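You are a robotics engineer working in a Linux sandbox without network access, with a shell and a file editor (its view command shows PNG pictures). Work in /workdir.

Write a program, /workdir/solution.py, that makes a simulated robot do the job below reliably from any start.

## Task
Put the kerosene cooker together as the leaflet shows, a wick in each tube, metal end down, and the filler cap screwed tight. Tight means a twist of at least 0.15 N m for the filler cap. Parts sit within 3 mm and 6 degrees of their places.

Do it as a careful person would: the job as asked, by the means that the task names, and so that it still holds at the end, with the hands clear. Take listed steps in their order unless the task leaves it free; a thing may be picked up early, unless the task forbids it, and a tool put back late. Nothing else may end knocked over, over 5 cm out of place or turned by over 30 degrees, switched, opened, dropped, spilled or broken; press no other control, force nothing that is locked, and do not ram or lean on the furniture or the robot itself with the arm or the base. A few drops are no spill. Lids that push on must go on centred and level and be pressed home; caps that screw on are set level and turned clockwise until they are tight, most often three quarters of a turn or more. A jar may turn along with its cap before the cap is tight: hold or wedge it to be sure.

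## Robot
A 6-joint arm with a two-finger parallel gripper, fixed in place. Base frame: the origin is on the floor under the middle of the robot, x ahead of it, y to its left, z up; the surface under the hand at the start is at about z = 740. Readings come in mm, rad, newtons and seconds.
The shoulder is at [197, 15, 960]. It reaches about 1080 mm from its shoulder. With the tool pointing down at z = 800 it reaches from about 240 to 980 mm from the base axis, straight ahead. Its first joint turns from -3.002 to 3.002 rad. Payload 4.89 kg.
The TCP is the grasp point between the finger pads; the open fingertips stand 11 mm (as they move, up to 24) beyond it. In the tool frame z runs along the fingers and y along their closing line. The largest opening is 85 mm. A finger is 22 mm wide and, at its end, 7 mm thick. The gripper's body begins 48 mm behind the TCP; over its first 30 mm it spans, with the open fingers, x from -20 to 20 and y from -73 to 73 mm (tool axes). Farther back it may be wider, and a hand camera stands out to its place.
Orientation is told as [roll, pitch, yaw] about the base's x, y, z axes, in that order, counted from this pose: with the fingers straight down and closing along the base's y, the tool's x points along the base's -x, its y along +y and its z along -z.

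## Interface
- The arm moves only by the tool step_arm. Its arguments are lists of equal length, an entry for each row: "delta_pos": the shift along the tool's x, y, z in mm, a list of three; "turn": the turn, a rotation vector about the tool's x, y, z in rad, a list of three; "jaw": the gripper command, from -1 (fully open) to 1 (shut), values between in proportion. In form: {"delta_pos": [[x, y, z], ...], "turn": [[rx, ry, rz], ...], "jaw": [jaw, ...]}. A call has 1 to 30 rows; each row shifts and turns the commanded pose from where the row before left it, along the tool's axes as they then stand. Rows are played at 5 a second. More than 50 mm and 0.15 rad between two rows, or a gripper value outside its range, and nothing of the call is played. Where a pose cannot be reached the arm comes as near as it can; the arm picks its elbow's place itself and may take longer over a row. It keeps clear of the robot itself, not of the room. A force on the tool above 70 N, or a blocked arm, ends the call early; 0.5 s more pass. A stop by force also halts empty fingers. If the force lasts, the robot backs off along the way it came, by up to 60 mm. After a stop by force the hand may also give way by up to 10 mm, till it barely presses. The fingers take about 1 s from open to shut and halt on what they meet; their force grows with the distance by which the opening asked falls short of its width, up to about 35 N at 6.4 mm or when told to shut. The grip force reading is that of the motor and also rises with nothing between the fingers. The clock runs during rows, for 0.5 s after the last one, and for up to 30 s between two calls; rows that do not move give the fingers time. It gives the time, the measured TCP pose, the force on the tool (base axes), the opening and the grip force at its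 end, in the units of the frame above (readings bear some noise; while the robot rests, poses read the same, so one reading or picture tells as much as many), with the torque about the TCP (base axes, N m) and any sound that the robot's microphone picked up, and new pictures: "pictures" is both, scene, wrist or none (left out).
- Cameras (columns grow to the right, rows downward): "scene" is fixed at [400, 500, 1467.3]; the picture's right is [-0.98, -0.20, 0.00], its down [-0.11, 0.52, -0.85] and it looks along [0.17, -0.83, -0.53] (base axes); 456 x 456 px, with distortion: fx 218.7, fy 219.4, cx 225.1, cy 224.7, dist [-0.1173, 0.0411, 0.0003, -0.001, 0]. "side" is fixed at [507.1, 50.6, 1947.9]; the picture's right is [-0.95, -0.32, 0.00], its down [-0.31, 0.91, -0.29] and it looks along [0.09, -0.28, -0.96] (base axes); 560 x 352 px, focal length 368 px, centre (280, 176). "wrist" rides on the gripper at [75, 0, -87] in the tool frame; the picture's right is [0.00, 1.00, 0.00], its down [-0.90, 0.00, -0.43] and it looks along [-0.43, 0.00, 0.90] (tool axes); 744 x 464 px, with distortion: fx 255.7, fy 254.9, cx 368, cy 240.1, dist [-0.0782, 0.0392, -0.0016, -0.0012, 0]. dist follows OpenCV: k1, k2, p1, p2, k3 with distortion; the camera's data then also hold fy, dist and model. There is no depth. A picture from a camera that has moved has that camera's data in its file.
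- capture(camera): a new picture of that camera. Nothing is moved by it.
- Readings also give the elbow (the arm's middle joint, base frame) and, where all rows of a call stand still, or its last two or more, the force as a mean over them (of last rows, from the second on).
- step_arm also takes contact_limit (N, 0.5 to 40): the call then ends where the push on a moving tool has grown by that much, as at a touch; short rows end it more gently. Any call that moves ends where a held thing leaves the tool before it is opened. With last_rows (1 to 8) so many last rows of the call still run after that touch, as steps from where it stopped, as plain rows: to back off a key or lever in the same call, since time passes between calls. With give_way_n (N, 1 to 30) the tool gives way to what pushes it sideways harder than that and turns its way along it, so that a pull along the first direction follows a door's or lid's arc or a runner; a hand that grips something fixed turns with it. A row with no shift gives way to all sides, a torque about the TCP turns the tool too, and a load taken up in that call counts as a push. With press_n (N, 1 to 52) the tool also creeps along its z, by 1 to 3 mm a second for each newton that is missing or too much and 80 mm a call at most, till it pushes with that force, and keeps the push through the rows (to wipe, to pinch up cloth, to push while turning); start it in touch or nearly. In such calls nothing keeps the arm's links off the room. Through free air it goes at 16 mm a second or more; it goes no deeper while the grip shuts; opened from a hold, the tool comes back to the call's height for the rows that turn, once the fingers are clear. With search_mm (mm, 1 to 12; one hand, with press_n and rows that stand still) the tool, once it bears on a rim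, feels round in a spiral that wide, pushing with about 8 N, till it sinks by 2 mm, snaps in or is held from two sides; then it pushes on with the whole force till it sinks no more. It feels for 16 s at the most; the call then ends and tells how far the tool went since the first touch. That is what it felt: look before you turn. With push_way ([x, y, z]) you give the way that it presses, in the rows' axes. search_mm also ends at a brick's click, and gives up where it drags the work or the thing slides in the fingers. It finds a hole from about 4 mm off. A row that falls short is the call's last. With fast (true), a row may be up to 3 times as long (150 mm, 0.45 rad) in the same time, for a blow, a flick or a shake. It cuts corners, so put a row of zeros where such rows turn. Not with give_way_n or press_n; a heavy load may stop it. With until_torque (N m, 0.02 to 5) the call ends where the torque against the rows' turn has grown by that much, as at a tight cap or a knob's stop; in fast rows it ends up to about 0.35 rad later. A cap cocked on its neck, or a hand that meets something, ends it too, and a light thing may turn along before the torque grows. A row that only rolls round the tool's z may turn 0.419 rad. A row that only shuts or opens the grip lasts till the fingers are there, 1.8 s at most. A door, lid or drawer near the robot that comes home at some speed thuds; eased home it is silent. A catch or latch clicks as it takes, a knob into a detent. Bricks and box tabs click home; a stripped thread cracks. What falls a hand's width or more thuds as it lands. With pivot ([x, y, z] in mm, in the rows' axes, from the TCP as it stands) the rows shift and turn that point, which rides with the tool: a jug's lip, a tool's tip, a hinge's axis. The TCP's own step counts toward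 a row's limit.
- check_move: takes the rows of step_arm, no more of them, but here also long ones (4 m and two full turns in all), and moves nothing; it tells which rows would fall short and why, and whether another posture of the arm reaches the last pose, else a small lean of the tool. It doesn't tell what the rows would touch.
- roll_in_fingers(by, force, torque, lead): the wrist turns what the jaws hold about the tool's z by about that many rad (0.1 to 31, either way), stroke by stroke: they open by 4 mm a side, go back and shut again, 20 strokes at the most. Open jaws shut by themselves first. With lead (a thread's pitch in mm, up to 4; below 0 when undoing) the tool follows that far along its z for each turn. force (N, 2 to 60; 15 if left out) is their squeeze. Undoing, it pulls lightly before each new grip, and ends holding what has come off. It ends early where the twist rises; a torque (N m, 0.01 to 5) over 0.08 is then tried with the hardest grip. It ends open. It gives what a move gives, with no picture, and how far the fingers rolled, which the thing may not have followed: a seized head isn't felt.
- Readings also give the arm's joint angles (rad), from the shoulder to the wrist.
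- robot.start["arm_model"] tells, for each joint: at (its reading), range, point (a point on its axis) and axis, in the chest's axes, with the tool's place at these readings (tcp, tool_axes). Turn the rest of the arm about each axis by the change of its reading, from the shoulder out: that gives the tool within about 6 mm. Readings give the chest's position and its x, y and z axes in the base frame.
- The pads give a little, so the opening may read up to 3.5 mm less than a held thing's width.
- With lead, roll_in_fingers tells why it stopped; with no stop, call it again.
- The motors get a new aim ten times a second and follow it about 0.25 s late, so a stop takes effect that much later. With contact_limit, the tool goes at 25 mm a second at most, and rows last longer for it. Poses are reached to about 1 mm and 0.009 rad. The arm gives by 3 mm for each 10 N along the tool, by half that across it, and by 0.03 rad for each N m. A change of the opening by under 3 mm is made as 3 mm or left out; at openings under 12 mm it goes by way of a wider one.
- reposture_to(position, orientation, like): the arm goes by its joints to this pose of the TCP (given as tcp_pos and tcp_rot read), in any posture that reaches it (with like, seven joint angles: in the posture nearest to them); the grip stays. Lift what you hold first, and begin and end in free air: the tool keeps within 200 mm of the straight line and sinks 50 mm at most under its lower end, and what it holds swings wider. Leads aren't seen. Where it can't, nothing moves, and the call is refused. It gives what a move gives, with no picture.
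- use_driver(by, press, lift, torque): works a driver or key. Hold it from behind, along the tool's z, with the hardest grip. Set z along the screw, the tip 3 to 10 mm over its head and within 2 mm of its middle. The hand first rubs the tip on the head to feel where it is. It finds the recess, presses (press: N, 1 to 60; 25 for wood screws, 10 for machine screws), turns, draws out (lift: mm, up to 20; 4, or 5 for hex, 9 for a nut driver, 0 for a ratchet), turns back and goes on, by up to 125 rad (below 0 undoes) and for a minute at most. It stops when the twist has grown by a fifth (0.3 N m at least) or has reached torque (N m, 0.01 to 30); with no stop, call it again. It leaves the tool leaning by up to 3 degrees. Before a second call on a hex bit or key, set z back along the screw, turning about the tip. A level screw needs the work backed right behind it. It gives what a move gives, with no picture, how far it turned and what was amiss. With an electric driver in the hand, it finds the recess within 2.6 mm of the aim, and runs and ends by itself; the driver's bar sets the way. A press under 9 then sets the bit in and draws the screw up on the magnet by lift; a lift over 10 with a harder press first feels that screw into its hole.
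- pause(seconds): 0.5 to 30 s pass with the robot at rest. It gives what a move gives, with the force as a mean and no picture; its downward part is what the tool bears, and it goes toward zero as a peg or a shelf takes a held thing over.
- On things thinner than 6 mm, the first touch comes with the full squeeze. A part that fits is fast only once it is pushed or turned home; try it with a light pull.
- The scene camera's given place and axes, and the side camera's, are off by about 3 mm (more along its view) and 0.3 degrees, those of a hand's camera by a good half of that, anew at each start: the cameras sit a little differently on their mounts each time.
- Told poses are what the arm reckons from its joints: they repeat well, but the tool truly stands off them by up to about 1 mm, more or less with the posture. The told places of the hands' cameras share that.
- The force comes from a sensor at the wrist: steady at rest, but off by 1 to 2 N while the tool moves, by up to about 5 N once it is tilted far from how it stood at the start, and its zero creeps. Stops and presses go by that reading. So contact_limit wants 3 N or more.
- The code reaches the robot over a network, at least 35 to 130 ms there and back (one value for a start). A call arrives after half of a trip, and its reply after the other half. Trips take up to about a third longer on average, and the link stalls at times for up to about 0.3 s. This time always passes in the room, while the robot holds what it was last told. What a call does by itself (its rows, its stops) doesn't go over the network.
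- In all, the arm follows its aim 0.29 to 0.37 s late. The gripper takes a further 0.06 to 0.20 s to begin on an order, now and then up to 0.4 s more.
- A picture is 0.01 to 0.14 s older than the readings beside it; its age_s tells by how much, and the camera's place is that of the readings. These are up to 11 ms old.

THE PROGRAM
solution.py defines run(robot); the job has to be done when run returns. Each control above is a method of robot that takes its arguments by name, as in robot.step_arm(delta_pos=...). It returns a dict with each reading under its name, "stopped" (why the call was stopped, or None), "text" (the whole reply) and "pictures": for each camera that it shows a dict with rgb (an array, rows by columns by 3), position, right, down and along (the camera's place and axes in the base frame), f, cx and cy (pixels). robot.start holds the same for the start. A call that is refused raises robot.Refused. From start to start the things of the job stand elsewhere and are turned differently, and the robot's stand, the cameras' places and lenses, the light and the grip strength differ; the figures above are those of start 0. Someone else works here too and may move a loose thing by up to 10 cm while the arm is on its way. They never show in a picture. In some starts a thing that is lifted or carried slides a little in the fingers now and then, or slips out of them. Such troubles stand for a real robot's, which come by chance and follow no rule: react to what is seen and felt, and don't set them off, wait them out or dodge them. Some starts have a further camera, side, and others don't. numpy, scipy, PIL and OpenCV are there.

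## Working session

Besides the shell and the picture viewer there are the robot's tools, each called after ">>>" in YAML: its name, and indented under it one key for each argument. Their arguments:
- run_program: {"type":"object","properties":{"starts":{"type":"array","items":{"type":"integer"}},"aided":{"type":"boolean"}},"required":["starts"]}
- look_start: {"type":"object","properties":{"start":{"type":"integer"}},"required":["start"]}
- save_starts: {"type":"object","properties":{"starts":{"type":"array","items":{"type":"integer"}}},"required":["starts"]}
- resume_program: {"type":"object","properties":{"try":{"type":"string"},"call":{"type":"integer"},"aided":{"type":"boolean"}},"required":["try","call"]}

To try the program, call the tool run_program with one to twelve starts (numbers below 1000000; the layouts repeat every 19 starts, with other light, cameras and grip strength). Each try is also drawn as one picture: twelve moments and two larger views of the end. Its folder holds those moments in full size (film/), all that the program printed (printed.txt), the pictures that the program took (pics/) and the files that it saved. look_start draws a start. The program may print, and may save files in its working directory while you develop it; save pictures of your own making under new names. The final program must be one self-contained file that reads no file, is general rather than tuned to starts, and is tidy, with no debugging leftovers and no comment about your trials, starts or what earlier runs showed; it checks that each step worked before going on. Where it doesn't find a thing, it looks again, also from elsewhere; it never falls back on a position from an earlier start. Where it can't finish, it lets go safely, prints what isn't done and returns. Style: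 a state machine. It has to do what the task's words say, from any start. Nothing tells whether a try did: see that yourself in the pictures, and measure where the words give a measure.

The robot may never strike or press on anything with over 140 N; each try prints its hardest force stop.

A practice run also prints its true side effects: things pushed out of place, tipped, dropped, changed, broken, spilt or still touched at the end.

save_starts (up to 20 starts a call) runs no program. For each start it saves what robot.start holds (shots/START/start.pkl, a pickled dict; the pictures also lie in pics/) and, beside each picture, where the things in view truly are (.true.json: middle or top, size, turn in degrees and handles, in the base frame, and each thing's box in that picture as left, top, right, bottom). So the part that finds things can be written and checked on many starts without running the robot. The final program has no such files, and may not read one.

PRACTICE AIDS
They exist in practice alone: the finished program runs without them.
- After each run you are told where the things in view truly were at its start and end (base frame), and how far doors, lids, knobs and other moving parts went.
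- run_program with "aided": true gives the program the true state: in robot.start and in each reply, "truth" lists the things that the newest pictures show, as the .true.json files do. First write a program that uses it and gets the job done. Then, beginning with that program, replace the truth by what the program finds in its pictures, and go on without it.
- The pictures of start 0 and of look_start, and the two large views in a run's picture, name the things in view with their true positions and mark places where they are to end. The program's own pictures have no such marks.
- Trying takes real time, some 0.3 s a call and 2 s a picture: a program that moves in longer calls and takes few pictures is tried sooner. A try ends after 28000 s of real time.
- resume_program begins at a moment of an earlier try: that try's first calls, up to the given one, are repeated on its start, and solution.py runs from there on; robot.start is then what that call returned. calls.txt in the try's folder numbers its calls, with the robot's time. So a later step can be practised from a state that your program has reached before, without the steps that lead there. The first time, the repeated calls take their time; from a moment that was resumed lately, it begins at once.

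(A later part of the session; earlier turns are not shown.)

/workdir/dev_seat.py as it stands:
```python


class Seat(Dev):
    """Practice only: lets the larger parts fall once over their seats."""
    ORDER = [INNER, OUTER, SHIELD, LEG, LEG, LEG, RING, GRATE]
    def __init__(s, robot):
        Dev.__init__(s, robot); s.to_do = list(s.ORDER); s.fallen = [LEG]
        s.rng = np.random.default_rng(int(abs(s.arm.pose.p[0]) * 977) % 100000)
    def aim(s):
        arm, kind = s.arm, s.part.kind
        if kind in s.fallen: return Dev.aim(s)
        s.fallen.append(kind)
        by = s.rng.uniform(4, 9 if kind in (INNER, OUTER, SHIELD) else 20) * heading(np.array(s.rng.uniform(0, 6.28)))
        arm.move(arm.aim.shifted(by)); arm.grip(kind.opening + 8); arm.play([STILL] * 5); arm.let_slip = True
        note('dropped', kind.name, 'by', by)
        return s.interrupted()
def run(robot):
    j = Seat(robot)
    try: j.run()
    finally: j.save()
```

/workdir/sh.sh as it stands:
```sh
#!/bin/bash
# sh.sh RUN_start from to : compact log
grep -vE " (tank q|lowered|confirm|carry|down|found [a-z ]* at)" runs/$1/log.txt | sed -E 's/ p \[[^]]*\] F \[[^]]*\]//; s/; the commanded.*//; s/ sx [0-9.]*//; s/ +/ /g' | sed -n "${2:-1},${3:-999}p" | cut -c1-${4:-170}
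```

>>> run_program:
  starts: [133,135,137,139,142,144]
  aided: true

```text
start 133: the program ran to its end; ended at 590 s after 260 calls; force stops 0; side effects: none; picture: runs/024_start133/film.png
truly, at the start (base frame, mm): stove tank middle [735.0, -372.0, 791.0], turned -133.0 degrees; stove wick middle [800.0, -47.0, 777.0], turned -144.0 degrees; stove wick middle [772.0, -67.0, 777.0], turned -144.0 degrees; stove wick middle [745.0, -87.0, 777.0], turned -144.0 degrees; stove wick middle [717.0, -107.0, 777.0], turned -144.0 degrees; stove wick middle [690.0, -127.0, 777.0], turned -144.0 degrees; stove wick middle [662.0, -146.0, 777.0], turned -144.0 degrees; inner burner sleeve middle [578.0, -515.0, 782.0], turned -128.0 degrees; outer burner sleeve middle [466.0, -413.0, 780.0], turned -131.0 degrees; heat shield middle [322.0, -577.0, 785.0], turned -172.0 degrees; stove leg middle [908.0, 68.0, 828.0], turned -140.0 degrees; stove leg middle [874.0, 39.0, 828.0], turned -140.0 degrees; stove leg middle [840.0, 10.0, 828.0], turned -140.0 degrees; top ring middle [997.0, -140.0, 749.0], turned -58.0 degrees; pot grate middle [457.0, -762.0, 754.0], turned 16.0 degrees; fuel strainer middle [661.0, -218.0, 754.0], turned 153.0 degrees
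truly, at the end (base frame, mm): stove tank middle [735.0, -372.0, 791.0], turned -133.0 degrees; stove wick middle [800.0, -47.0, 777.0], turned -144.0 degrees; stove wick middle [772.0, -67.0, 777.0], turned -144.0 degrees; stove wick middle [745.0, -87.0, 777.0], turned -144.0 degrees; stove wick middle [717.0, -107.0, 777.0], turned -144.0 degrees; stove wick middle [690.0, -127.0, 777.0], turned -144.0 degrees; inner burner sleeve middle [736.0, -372.0, 878.0], turned -113.0 degrees; outer burner sleeve middle [736.0, -373.0, 875.0], turned -112.0 degrees; heat shield middle [736.0, -373.0, 880.0], turned -95.0 degrees; stove leg middle [640.0, -402.0, 875.0], turned -147.0 degrees; stove leg middle [757.0, -275.0, 875.0], turned 117.0 degrees; stove leg middle [808.0, -441.0, 875.0], turned 167.0 degrees; top ring middle [736.0, -372.0, 949.0], turned -133.0 degrees; pot grate middle [736.0, -372.0, 952.0], turned 92.0 degrees; fuel strainer middle [661.0, -218.0, 754.0], turned 153.0 degrees; filler cap middle [579.0, -275.0, 748.0], turned -91.0 degrees
The cooker is put together and its filler cap is tight.

start 135: the program ran to its end; ended at 627 s after 282 calls; force stops 0; side effects: none; picture: runs/024_start135/film.png
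truly, at the start (base frame, mm): stove tank middle [777.0, -333.0, 791.0], turned -141.0 degrees; stove wick middle [831.0, -23.0, 777.0], turned -133.0 degrees; stove wick middle [761.0, -98.0, 777.0], turned -133.0 degrees; stove wick middle [738.0, -123.0, 777.0], turned -133.0 degrees; stove wick middle [715.0, -148.0, 777.0], turned -133.0 degrees; inner burner sleeve middle [721.0, -555.0, 782.0], turned 45.0 degrees; outer burner sleeve middle [496.0, -416.0, 780.0], turned 1.0 degrees; heat shield middle [340.0, -562.0, 785.0], turned -15.0 degrees; stove leg middle [979.0, 129.0, 828.0], turned -143.0 degrees; stove leg middle [943.0, 102.0, 828.0], turned -143.0 degrees; stove leg middle [907.0, 74.0, 828.0], turned -143.0 degrees; top ring middle [993.0, -111.0, 749.0], turned -136.0 degrees; pot grate middle [604.0, -661.0, 754.0], turned 127.0 degrees; fuel strainer middle [582.0, -272.0, 754.0], turned -93.0 degrees; filler cap middle [634.0, -225.0, 748.0], turned -15.0 degrees
truly, at the end (base frame, mm): stove tank middle [777.0, -333.0, 791.0], turned -141.0 degrees; stove wick middle [831.0, -23.0, 777.0], turned -133.0 degrees; stove wick middle [808.0, -48.0, 777.0], turned -133.0 degrees; stove wick middle [785.0, -73.0, 777.0], turned -133.0 degrees; stove wick middle [761.0, -98.0, 777.0], turned -133.0 degrees; stove wick middle [738.0, -123.0, 777.0], turned -133.0 degrees; stove wick middle [715.0, -148.0, 777.0], turned -133.0 degrees; inner burner sleeve middle [777.0, -333.0, 877.0], turned 76.0 degrees; outer burner sleeve middle [778.0, -334.0, 875.0], turned 20.0 degrees; heat shield middle [777.0, -332.0, 880.0], turned 49.0 degrees; stove leg middle [678.0, -350.0, 875.0], turned -151.0 degrees; stove leg middle [813.0, -238.0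, 875.0], turned 120.0 degrees; stove leg middle [841.0, -410.0, 875.0], turned -111.0 degrees; top ring middle [778.0, -333.0, 949.0], turned -141.0 degrees; pot grate middle [779.0, -333.0, 952.0], turned 174.0 degrees; fuel strainer middle [582.0, -272.0, 754.0], turned -93.0 degrees
The cooker is put together and its filler cap is tight.

start 137: the program ran to its end; ended at 897 s after 373 calls; force stops 0; side effects: none; picture: runs/024_start137/film.png
truly, at the start (base frame, mm): stove tank middle [782.0, -273.0, 791.0], turned -152.0 degrees; stove wick middle [865.0, 114.0, 777.0], turned -128.0 degrees; stove wick middle [844.0, 88.0, 777.0], turned -128.0 degrees; stove wick middle [823.0, 61.0, 777.0], turned -128.0 degrees; stove wick middle [802.0, 34.0, 777.0], turned -128.0 degrees; stove wick middle [781.0, 8.0, 777.0], turned -128.0 degrees; stove wick middle [759.0, -19.0, 777.0], turned -128.0 degrees; inner burner sleeve middle [553.0, -206.0, 782.0], turned -46.0 degrees; outer burner sleeve middle [485.0, -305.0, 780.0], turned -126.0 degrees; heat shield middle [425.0, -482.0, 785.0], turned 81.0 degrees; stove leg middle [1014.0, 178.0, 828.0], turned -150.0 degrees; stove leg middle [975.0, 156.0, 828.0], turned -150.0 degrees; stove leg middle [936.0, 133.0, 828.0], turned -150.0 degrees; top ring middle [1062.0, -37.0, 749.0], turned -129.0 degrees; pot grate middle [595.0, -622.0, 754.0], turned -152.0 degrees; fuel strainer middle [599.0, -137.0, 754.0], turned 26.0 degrees
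truly, at the end (base frame, mm): stove tank middle [782.0, -273.0, 791.0], turned -152.0 degrees; stove wick middle [865.0, 114.0, 777.0], turned -128.0 degrees; stove wick middle [844.0, 88.0, 777.0], turned -128.0 degrees; stove wick middle [823.0, 61.0, 777.0], turned -128.0 degrees; stove wick middle [802.0, 34.0, 777.0], turned -128.0 degrees; stove wick middle [781.0, 8.0, 777.0], turned -128.0 degrees; stove wick middle [759.0, -19.0, 777.0], turned -128.0 degrees; inner burner sleeve middle [782.0, -273.0, 877.0], turned -40.0 degrees; outer burner sleeve middle [783.0, -273.0, 875.0], turned -95.0 degrees; heat shield middle [782.0, -274.0, 880.0], turned 148.0 degrees; stove leg middle [683.0, -269.0, 875.0], turned -171.0 degrees; stove leg middle [837.0, -189.0, 875.0], turned 107.0 degrees; stove leg middle [829.0, -362.0, 875.0], turned -82.0 degrees; top ring middle [784.0, -272.0, 949.0], turned -153.0 degrees; pot grate middle [783.0, -273.0, 951.0], turned -107.0 degrees; fuel strainer middle [599.0, -137.0, 754.0], turned 26.0 degrees
The cooker is put together and its filler cap is tight.

start 139: the program ran to its end; ended at 652 s after 301 calls; force stops 0; side effects: none; picture: runs/024_start139/film.png
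truly, at the start (base frame, mm): stove tank middle [780.0, -209.0, 791.0], turned 48.0 degrees; stove wick middle [774.0, 111.0, 777.0], turned -132.0 degrees; stove wick middle [752.0, 86.0, 777.0], turned -132.0 degrees; stove wick middle [729.0, 61.0, 777.0], turned -132.0 degrees; stove wick middle [706.0, 35.0, 777.0], turned -132.0 degrees; stove wick middle [683.0, 10.0, 777.0], turned -132.0 degrees; stove wick middle [661.0, -15.0, 777.0], turned -132.0 degrees; inner burner sleeve middle [672.0, -398.0, 782.0], turned -110.0 degrees; outer burner sleeve middle [513.0, -251.0, 780.0], turned -135.0 degrees; heat shield middle [370.0, -401.0, 785.0], turned -141.0 degrees; stove leg middle [962.0, 277.0, 828.0], turned -136.0 degrees; stove leg middle [930.0, 246.0, 828.0], turned -136.0 degrees; stove leg middle [897.0, 214.0, 828.0], turned -136.0 degrees; top ring middle [992.0, 7.0, 749.0], turned -114.0 degrees; pot grate middle [546.0, -551.0, 754.0], turned 178.0 degrees; fuel strainer middle [610.0, -109.0, 754.0], turned 13.0 degrees
truly, at the end (base frame, mm): stove tank middle [780.0, -209.0, 791.0], turned 48.0 degrees; stove wick middle [774.0, 111.0, 777.0], turned -132.0 degrees; stove wick middle [752.0, 86.0, 777.0], turned -132.0 degrees; stove wick middle [729.0, 61.0, 777.0], turned -132.0 degrees; stove wick middle [706.0, 35.0, 777.0], turned -132.0 degrees; stove wick middle [683.0, 10.0, 777.0], turned -132.0 degrees; stove wick middle [661.0, -15.0, 777.0], turned -132.0 degrees; inner burner sleeve middle [780.0, -209.0, 877.0], turned -91.0 degrees; outer burner sleeve middle [780.0, -210.0, 875.0], turned -107.0 degrees; heat shield middle [780.0, -209.0, 880.0], turned -115.0 degrees; stove leg middle [705.0, -141.0, 875.0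], turned -163.0 degrees; stove leg middle [758.0, -307.0, 875.0], turned -92.0 degrees; stove leg middle [875.0, -178.0, 875.0], turned -172.0 degrees; top ring middle [780.0, -209.0, 949.0], turned 168.0 degrees; pot grate middle [781.0, -209.0, 952.0], turned -87.0 degrees; fuel strainer middle [610.0, -109.0, 754.0], turned 13.0 degrees
The cooker is put together and its filler cap is tight.

start 142: the program ran to its end; ended at 750 s after 338 calls; force stops 0; side effects: none; picture: runs/024_start142/film.png
truly, at the start (base frame, mm): stove tank middle [669.0, -283.0, 791.0], turned -132.0 degrees; stove wick middle [688.0, 12.0, 777.0], turned -136.0 degrees; stove wick middle [591.0, -83.0, 777.0], turned -136.0 degrees; stove wick middle [567.0, -107.0, 777.0], turned -136.0 degrees; inner burner sleeve middle [521.0, -489.0, 782.0], turned -51.0 degrees; outer burner sleeve middle [378.0, -383.0, 780.0], turned -163.0 degrees; heat shield middle [246.0, -523.0, 785.0], turned -18.0 degrees; stove leg middle [822.0, 148.0, 828.0], turned -130.0 degrees; stove leg middle [793.0, 114.0, 828.0], turned -130.0 degrees; stove leg middle [764.0, 79.0, 828.0], turned -130.0 degrees; top ring middle [912.0, -103.0, 749.0], turned -36.0 degrees; pot grate middle [605.0, -662.0, 754.0], turned 38.0 degrees; fuel strainer middle [482.0, -348.0, 754.0], turned -145.0 degrees; filler cap middle [463.0, -213.0, 748.0], turned -163.0 degrees
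truly, at the end (base frame, mm): stove tank middle [669.0, -283.0, 791.0], turned -132.0 degrees; inner burner sleeve middle [670.0, -283.0, 877.0], turned -20.0 degrees; outer burner sleeve middle [669.0, -282.0, 875.0], turned -97.0 degrees; heat shield middle [670.0, -283.0, 880.0], turned 74.0 degrees; stove leg middle [574.0, -313.0, 875.0], turned -132.0 degrees; stove leg middle [691.0, -185.0, 875.0], turned 117.0 degrees; stove leg middle [744.0, -350.0, 875.0], turned 127.0 degrees; top ring middle [669.0, -282.0, 949.0], turned -13.0 degrees; pot grate middle [674.0, -275.0, 957.0], turned 93.0 degrees; fuel strainer middle [482.0, -348.0, 754.0], turned -145.0 degrees; filler cap middle [463.0, -213.0, 748.0], turned -163.0 degrees
Stopped: the grate could not be found. Not put in: grate.

start 144: the program ran to its end; ended at 743 s after 324 calls; force stops 0; side effects: none; picture: runs/024_start144/film.png
truly, at the start (base frame, mm): stove tank middle [733.0, -176.0, 791.0], turned 124.0 degrees; stove wick middle [680.0, 49.0, 777.0], turned -136.0 degrees; inner burner sleeve middle [684.0, -451.0, 782.0], turned -157.0 degrees; outer burner sleeve middle [434.0, -274.0, 780.0], turned -7.0 degrees; heat shield middle [334.0, -455.0, 785.0], turned -163.0 degrees; stove leg middle [925.0, 276.0, 828.0], turned -134.0 degrees; stove leg middle [893.0, 244.0, 828.0], turned -134.0 degrees; stove leg middle [862.0, 212.0, 828.0], turned -134.0 degrees; top ring middle [965.0, 31.0, 749.0], turned -66.0 degrees; pot grate middle [551.0, -588.0, 754.0], turned 11.0 degrees; fuel strainer middle [509.0, -150.0, 754.0], turned -47.0 degrees; filler cap middle [517.0, -393.0, 748.0], turned -84.0 degrees
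truly, at the end (base frame, mm): stove tank middle [733.0, -176.0, 791.0], turned 124.0 degrees; inner burner sleeve middle [733.0, -175.0, 877.0], turned -132.0 degrees; outer burner sleeve middle [733.0, -175.0, 875.0], turned 40.0 degrees; heat shield middle [732.0, -176.0, 880.0], turned -111.0 degrees; stove leg middle [650.0, -232.0, 875.0], turned -126.0 degrees; stove leg middle [726.0, -76.0, 875.0], turned 134.0 degrees; stove leg middle [823.0, -219.0, 875.0], turned 144.0 degrees; top ring middle [732.0, -174.0, 949.0], turned -116.0 degrees; pot grate middle [738.0, -175.0, 957.0], turned 80.0 degrees; fuel strainer middle [509.0, -150.0, 754.0], turned -47.0 degrees; filler cap middle [517.0, -393.0, 748.0], turned -84.0 degrees
Stopped: the grate could not be found. Not put in: grate.
```

```bash
cd /workdir; for s in 133 135 137 139 142 144; do echo == $s; ./sh.sh 024_start$s 1 400 400 | grep -E "dropped|retake|!!|! call|locate" | grep -v "slipped out" | awk '/dropped/{k=1} k||!/locate/{print} /locate/{k=0}' | sed -E 's/ z \[.*//; s/ w [0-9.]+ g.*//; s/ n [0-9]+//; s/ r \[[^]]*\]//' | cut -c1-120; done
```

```text
== 133
dropped inner sleeve by [-7.2 -4.7 0. ]
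 47 115.8 retake q 0.78 d [-2.3 -1.5 6. ] | true-fit [ 0.7 -0.3 1.5] tilt 7 (9.3)
 49 125.1 locate q 0.78 d [-0. -0.1 -0. ] | true-fit [ 0.7 -0.2 1.5] tilt 7 (9.3)
dropped outer sleeve by [3.5 6.2 0. ]
 90 197.6 retake q 0.77 d [-0.3 0.4 0.1] | true-fit [ 1.8 0.9 -0.1] tilt 0 (0.3)
 93 229.3 locate q 0.71 d [-0.6 -0.1 -0. ] | true-fit [1.5 0.4 0. ] tilt 0 (0.0)
dropped heat shield by [ 8.5 -1.6 0. ]
 111 263.4 retake q 0.61 d [6.3 2.8 4.4] | true-fit [ 1.9 0.6 -0.9] tilt 7 (8.1)
 114 282.3 locate q 0.47 d [-0.3 0.2 0. ] | true-fit [ 2.2 0.4 -0.9] tilt 7 (8.1)
dropped top ring by [ 8.8 -12.7 0. ]
 220 493.5 retake q 0.87 d [ 9.6 -15.3 13.3] | true-fit [ 1.9 0.5 -0.3] tilt 0 (0.2)
 222 506.3 locate q 0.60 d [ 0. -0.2 -0. ] | true-fit [ 1.9 0.7 -0.3] tilt 0 (0.2)
dropped grate by [-0.5 6.1 0. ]
 259 577.3 retake q 0.55 d [0.7 0.3 0.1] | true-fit [1.6 1. 0.9] tilt 0 (0.2)
== 135
dropped inner sleeve by [-7.9 -2.3 0. ]
 49 119.1 retake q 0.71 d [-2.8 1.2 5.4] | true-fit [0.4 0.7 1.9] tilt 7 (8.3)
 51 128.5 locate q 0.69 d [ 0.1 0. -0.1] | true-fit [0.3 0.7 2. ] tilt 7 (8.3)
dropped outer sleeve by [-2.1 -4.9 0. ]
 85 194.0 retake q 0.65 d [-0.8 -0.4 -0.6] | true-fit [1.8 1.6 0.6] tilt 0 (0.4)
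 88 224.8 locate q 0.66 d [-0.3 -0.4 0. ] | true-fit [ 1.5 0.5 -0. ] tilt 0 (0.0)
dropped heat shield by [ 3.7 -7.3 0. ]
 105 258.4 retake q 0.62 d [ 6.8 -0.3 4.1] | true-fit [ 1. 0.8 -0.8] tilt 6 (6.9)
 107 276.8 locate q 0.62 d [ 0.2 0.5 -0. ] | true-fit [ 0.8 0.3 -0.8] tilt 6 (6.9)
dropped top ring by [-9.9 4.7 0. ]
 213 490.8 retake q 0.83 d [-11.2 5. 13.4] | true-fit [ 1.5 1.2 -0.4] tilt 0 (0.2)
 215 504.3 locate q 0.64 d [ 0.3 -0.1 -0. ] | true-fit [ 1.2 1.4 -0.4] tilt 0 (0.2)
dropped grate by [ 9.2 -2.7 0. ]
 259 584.5 retake q 0.50 d [ 8.2 -4.2 6. ] | true-fit [0.5 0.9 0. ] tilt 4 (3.6)
 261 599.6 locate q 0.44 d [ 0.2 -0.3 -0. ] | true-fit [0.3 1.1 0.1] tilt 4 (3.6)
== 137
dropped inner sleeve by [-4.2 -4.3 0. ]
 48 118.0 retake q 0.79 d [-1. 1.9 -0. ] | true-fit [-1.2 -2. 2. ] tilt 0 (1.7)
 51 134.2 locate q 0.64 d [-0.5 0.8 -0. ] | true-fit [-1.2 -1.1 0. ] tilt 0 (0.0)
dropped outer sleeve by [-3.3 4.2 0. ]
 68 166.8 retake q 0.72 d [-4.9 -3.2 4.6] | true-fit [-1.1 -1.8 -0.5] tilt 5 (5.0)
 71 193.4 locate q 0.65 d [-0.1 0.3 0.1] | true-fit [-1. -2.1 -0.5] tilt 5 (5.0)
dropped heat shield by [-8.4 -1.9 0. ]
 110 267.1 retake q 0.55 d [-9.5 -7.1 2.1] | true-fit [-1.9 -0.1 0.8] tilt 12 (11.8)
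 113 286.4 locate q 0.46 d [-0.4 2.7 -0.1] | true-fit [-1.5 -2.8 0.9] tilt 12 (11.8)
 ! call 127 step_arm stopped in row 3: it sank and bears again, or is held from two sides
 128 317.9 !! the heat shield did not go in
 137 350.4 !! the heat shield did not go in
 152 389.6 !! the heat shield did not go in
 163 424.7 !! the heat shield did not go in
 173 459.2 !! the heat shield did not go in
 183 493.5 !! the heat shield did not go in
 197 516.7 !! the top ring is out of reach
dropped top ring by [-0.5 4.7 0. ]
 296 737.1 retake q 0.77 d [0.4 4.3 9.5] | true-fit [-1.6 -1.7 -0.5] tilt 5 (4.9)
 298 750.7 locate q 0.51 d [-0.1 0.1 -0. ] | true-fit [-1.4 -1.8 -0.5] tilt 5 (4.9)
 323 791.3 !! the grate was not where it was seen
dropped grate by [ 9.3 -1.7 0. ]
 351 856.5 retake q 0.47 d [11.8 -0.8 6.4] | true-fit [-1.8 -1.6 -0.3] tilt 4 (3.8)
 353 870.9 locate q 0.48 d [ 0.2 -0. -0.1] | true-fit [-2. -1.5 -0.3] tilt 4 (3.8)
== 139
dropped inner sleeve by [8.1 3.6 0. ]
 48 118.6 retake q 0.70 d [7. 2.2 5.3] | true-fit [ 1.1 -1.2 1.9] tilt 8 (7.0)
 50 127.7 locate q 0.64 d [0. 0.3 0. ] | true-fit [ 1.1 -1.5 1.9] tilt 8 (7.0)
dropped outer sleeve by [6.3 5.5 0. ]
 85 193.3 retake q 0.66 d [ 8.1 13.7 5.9] | true-fit [ 2.3 -1. 1.1] tilt 0 (0.5)
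 87 220.1 locate q 0.56 d [-0.2 -0.9 0. ] | true-fit [ 2.5 -0.2 1.1] tilt 0 (0.5)
dropped heat shield by [-4. -4.1 0. ]
 124 292.8 retake q 0.67 d [0.9 5.5 3.9] | true-fit [ 1.4 -1. -0.7] tilt 5 (5.8)
 126 309.5 locate q 0.70 d [-0.5 0. 0. ] | true-fit [ 1.9 -1. -0.7] tilt 5 (5.8)
dropped top ring by [15.4 -2.5 0. ]
 230 515.7 retake q 0.86 d [15.6 -1.4 13.6] | true-fit [ 1.5 -1.2 -0.6] tilt 0 (0.2)
 232 528.6 locate q 0.63 d [ 0.2 -0.2 -0. ] | true-fit [ 1.3 -1. -0.6] tilt 0 (0.2)
dropped grate by [ 1.6 -4.2 0. ]
 277 608.8 retake q 0.54 d [ 4.1 -3.4 4.8] | true-fit [ 1.8 -1.5 0.3] tilt 4 (3.5)
 279 622.8 locate q 0.38 d [-1. -0.4 0.1] | true-fit [ 2.8 -1.2 0.2] tilt 4 (3.5)
== 142
dropped inner sleeve by [-4.8 4.2 0. ]
 47 114.1 retake q 0.86 d [-2.8 2.2 5.4] | true-fit [1. 1.8 1.9] tilt 7 (8.1)
 49 123.0 locate q 0.71 d [-0.2 0.2 -0.1] | true-fit [1.2 1.5 2. ] tilt 7 (8.1)
 69 157.1 !! the outer sleeve was not where it was seen
dropped outer sleeve by [7.3 4. 0. ]
 103 246.2 retake q 0.69 d [13.3 3.8 6.6] | true-fit [1.6 2. 0.4] tilt 0 (0.3)
 105 271.6 locate q 0.75 d [ 0.1 -0. -0. ] | true-fit [1.5 2. 0.4] tilt 0 (0.3)
dropped heat shield by [-2.7 6.3 0. ]
 142 343.4 retake q 0.63 d [-4.9 -0.8 2.4] | true-fit [-0.3 1.9 1.1] tilt 7 (8.7)
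 145 362.6 locate q 0.61 d [0.4 0.5 0.1] | true-fit [-0.7 1.4 1.1] tilt 7 (8.7)
dropped top ring by [8.4 5.7 0. ]
 248 566.2 retake q 0.83 d [ 7.7 5.9 13.3] | true-fit [ 1.4 0.8 -0.3] tilt 0 (0.1)
 250 579.4 locate q 0.44 d [ 0.2 -0.1 0. ] | true-fit [ 1.2 0.9 -0.3] tilt 0 (0.1)
dropped grate by [7.7 8. 0. ]
 291 651.3 retake q 0.37 d [4.2 6.9 6.4] | true-fit [ 1.3 0.8 -0.4] tilt 4 (3.3)
 293 664.7 locate q 0.30 d [-1.4 -1.2 -0. ] | true-fit [ 2.7 2. -0.4] tilt 4 (3.3)
 293 664.7 !! the grate was not where it was seen
== 144
dropped inner sleeve by [-0.5 -8.7 0. ]
 46 117.1 retake q 0.66 d [ 1.3 -5.4 5. ] | true-fit [ 0.4 -0.8 2.1] tilt 7 (6.1)
 48 126.1 locate q 0.86 d [-0.1 0.3 0. ] | true-fit [ 0.5 -1.1 2.1] tilt 7 (6.1)
dropped outer sleeve by [-3.8 -4.6 0. ]
 86 196.7 retake q 0.65 d [-10.1 -14.3 5.3] | true-fit [ 1.4 -0.9 1.7] tilt 0 (0.3)
 88 223.6 locate q 0.47 d [0.7 0.4 0. ] | true-fit [ 0.7 -1.3 1.7] tilt 0 (0.3)
 110 265.6 !! the heat shield was not where it was seen
dropped heat shield by [4.5 5.9 0. ]
 147 359.7 retake q 0.76 d [-0.6 -0.7 0.9] | true-fit [ 0.7 -1.2 -0.9] tilt 0 (0.3)
 150 377.7 locate q 0.75 d [-0.4 0.2 0. ] | true-fit [ 1.1 -0.8 0. ] tilt 0 (0.1)
dropped top ring by [-17.5 -1.3 0. ]
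 238 553.6 retake q 0.76 d [-16.6 -0.6 13.4] | true-fit [ 1.2 -0.7 -0.4] tilt 0 (0.2)
 240 567.6 locate q 0.60 d [-0.2 -0.2 -0. ] | true-fit [ 1.4 -0.5 -0.4] tilt 0 (0.2)
dropped grate by [ 5. -2.2 0. ]
 277 639.0 retake q 0.53 d [ 5.9 -0.6 5.4] | true-fit [ 1.5 -0.9 0.6] tilt 3 (3.3)
 279 654.5 locate q 0.24 d [-7.1 -3.7 -0.1] | true-fit [8.6 2.7 0.7] tilt 3 (3.3)
 279 654.5 !! the grate was not where it was seen
```

```bash
cd /workdir && ls && wc -l src/* && cat build.sh
```

```text
build.sh
build_v.sh
crop.py
dev.py
dev_aid.py
dev_aid_v1.py
dev_drop.py
dev_exp.py
dev_far.py
dev_ring.py
dev_seat.py
ed.py
ex1.py
kin.py
layouts.pkl
layouts.py
leaf.py
lg.sh
lib0.py
lib1.py
m_rest.py
m_tank.py
meas.py
mont.py
off.py
pics
rec.py
runs
rv.py
sh.sh
shots
slides.py
solution.py
src
src_v1
src_v2
src_v3
src_v4
src_v5
start0
survey.py
survey.txt
t_all.sh
t_chk.py
t_find.py
t_fing.py
t_hold.py
t_ins.py
t_ins2.py
t_mem.py
t_noway.py
t_plan.py
t_plan2.py
t_plan3.py
t_ret.py
t_rim2.py
t_rims.py
t_short.py
t_sl.py
t_slide.py
t_slide2.py
t_sum.py
t_tum.py
t_tum2.py
t_tum3.py
t_turn.py
t_v.py
t_x.py
v_tmp.py
vis.py
  141 src/a_geometry.py
  163 src/b_arm.py
  222 src/c_vision.py
  312 src/d_parts.py
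  230 src/e_bench.py
  172 src/f_search.py
  562 src/g_job.py
 1802 total
#!/bin/bash
cd /workdir; cat src/[a-z]_*.py "$@" > solution.py; python3 -c "import solution"
```

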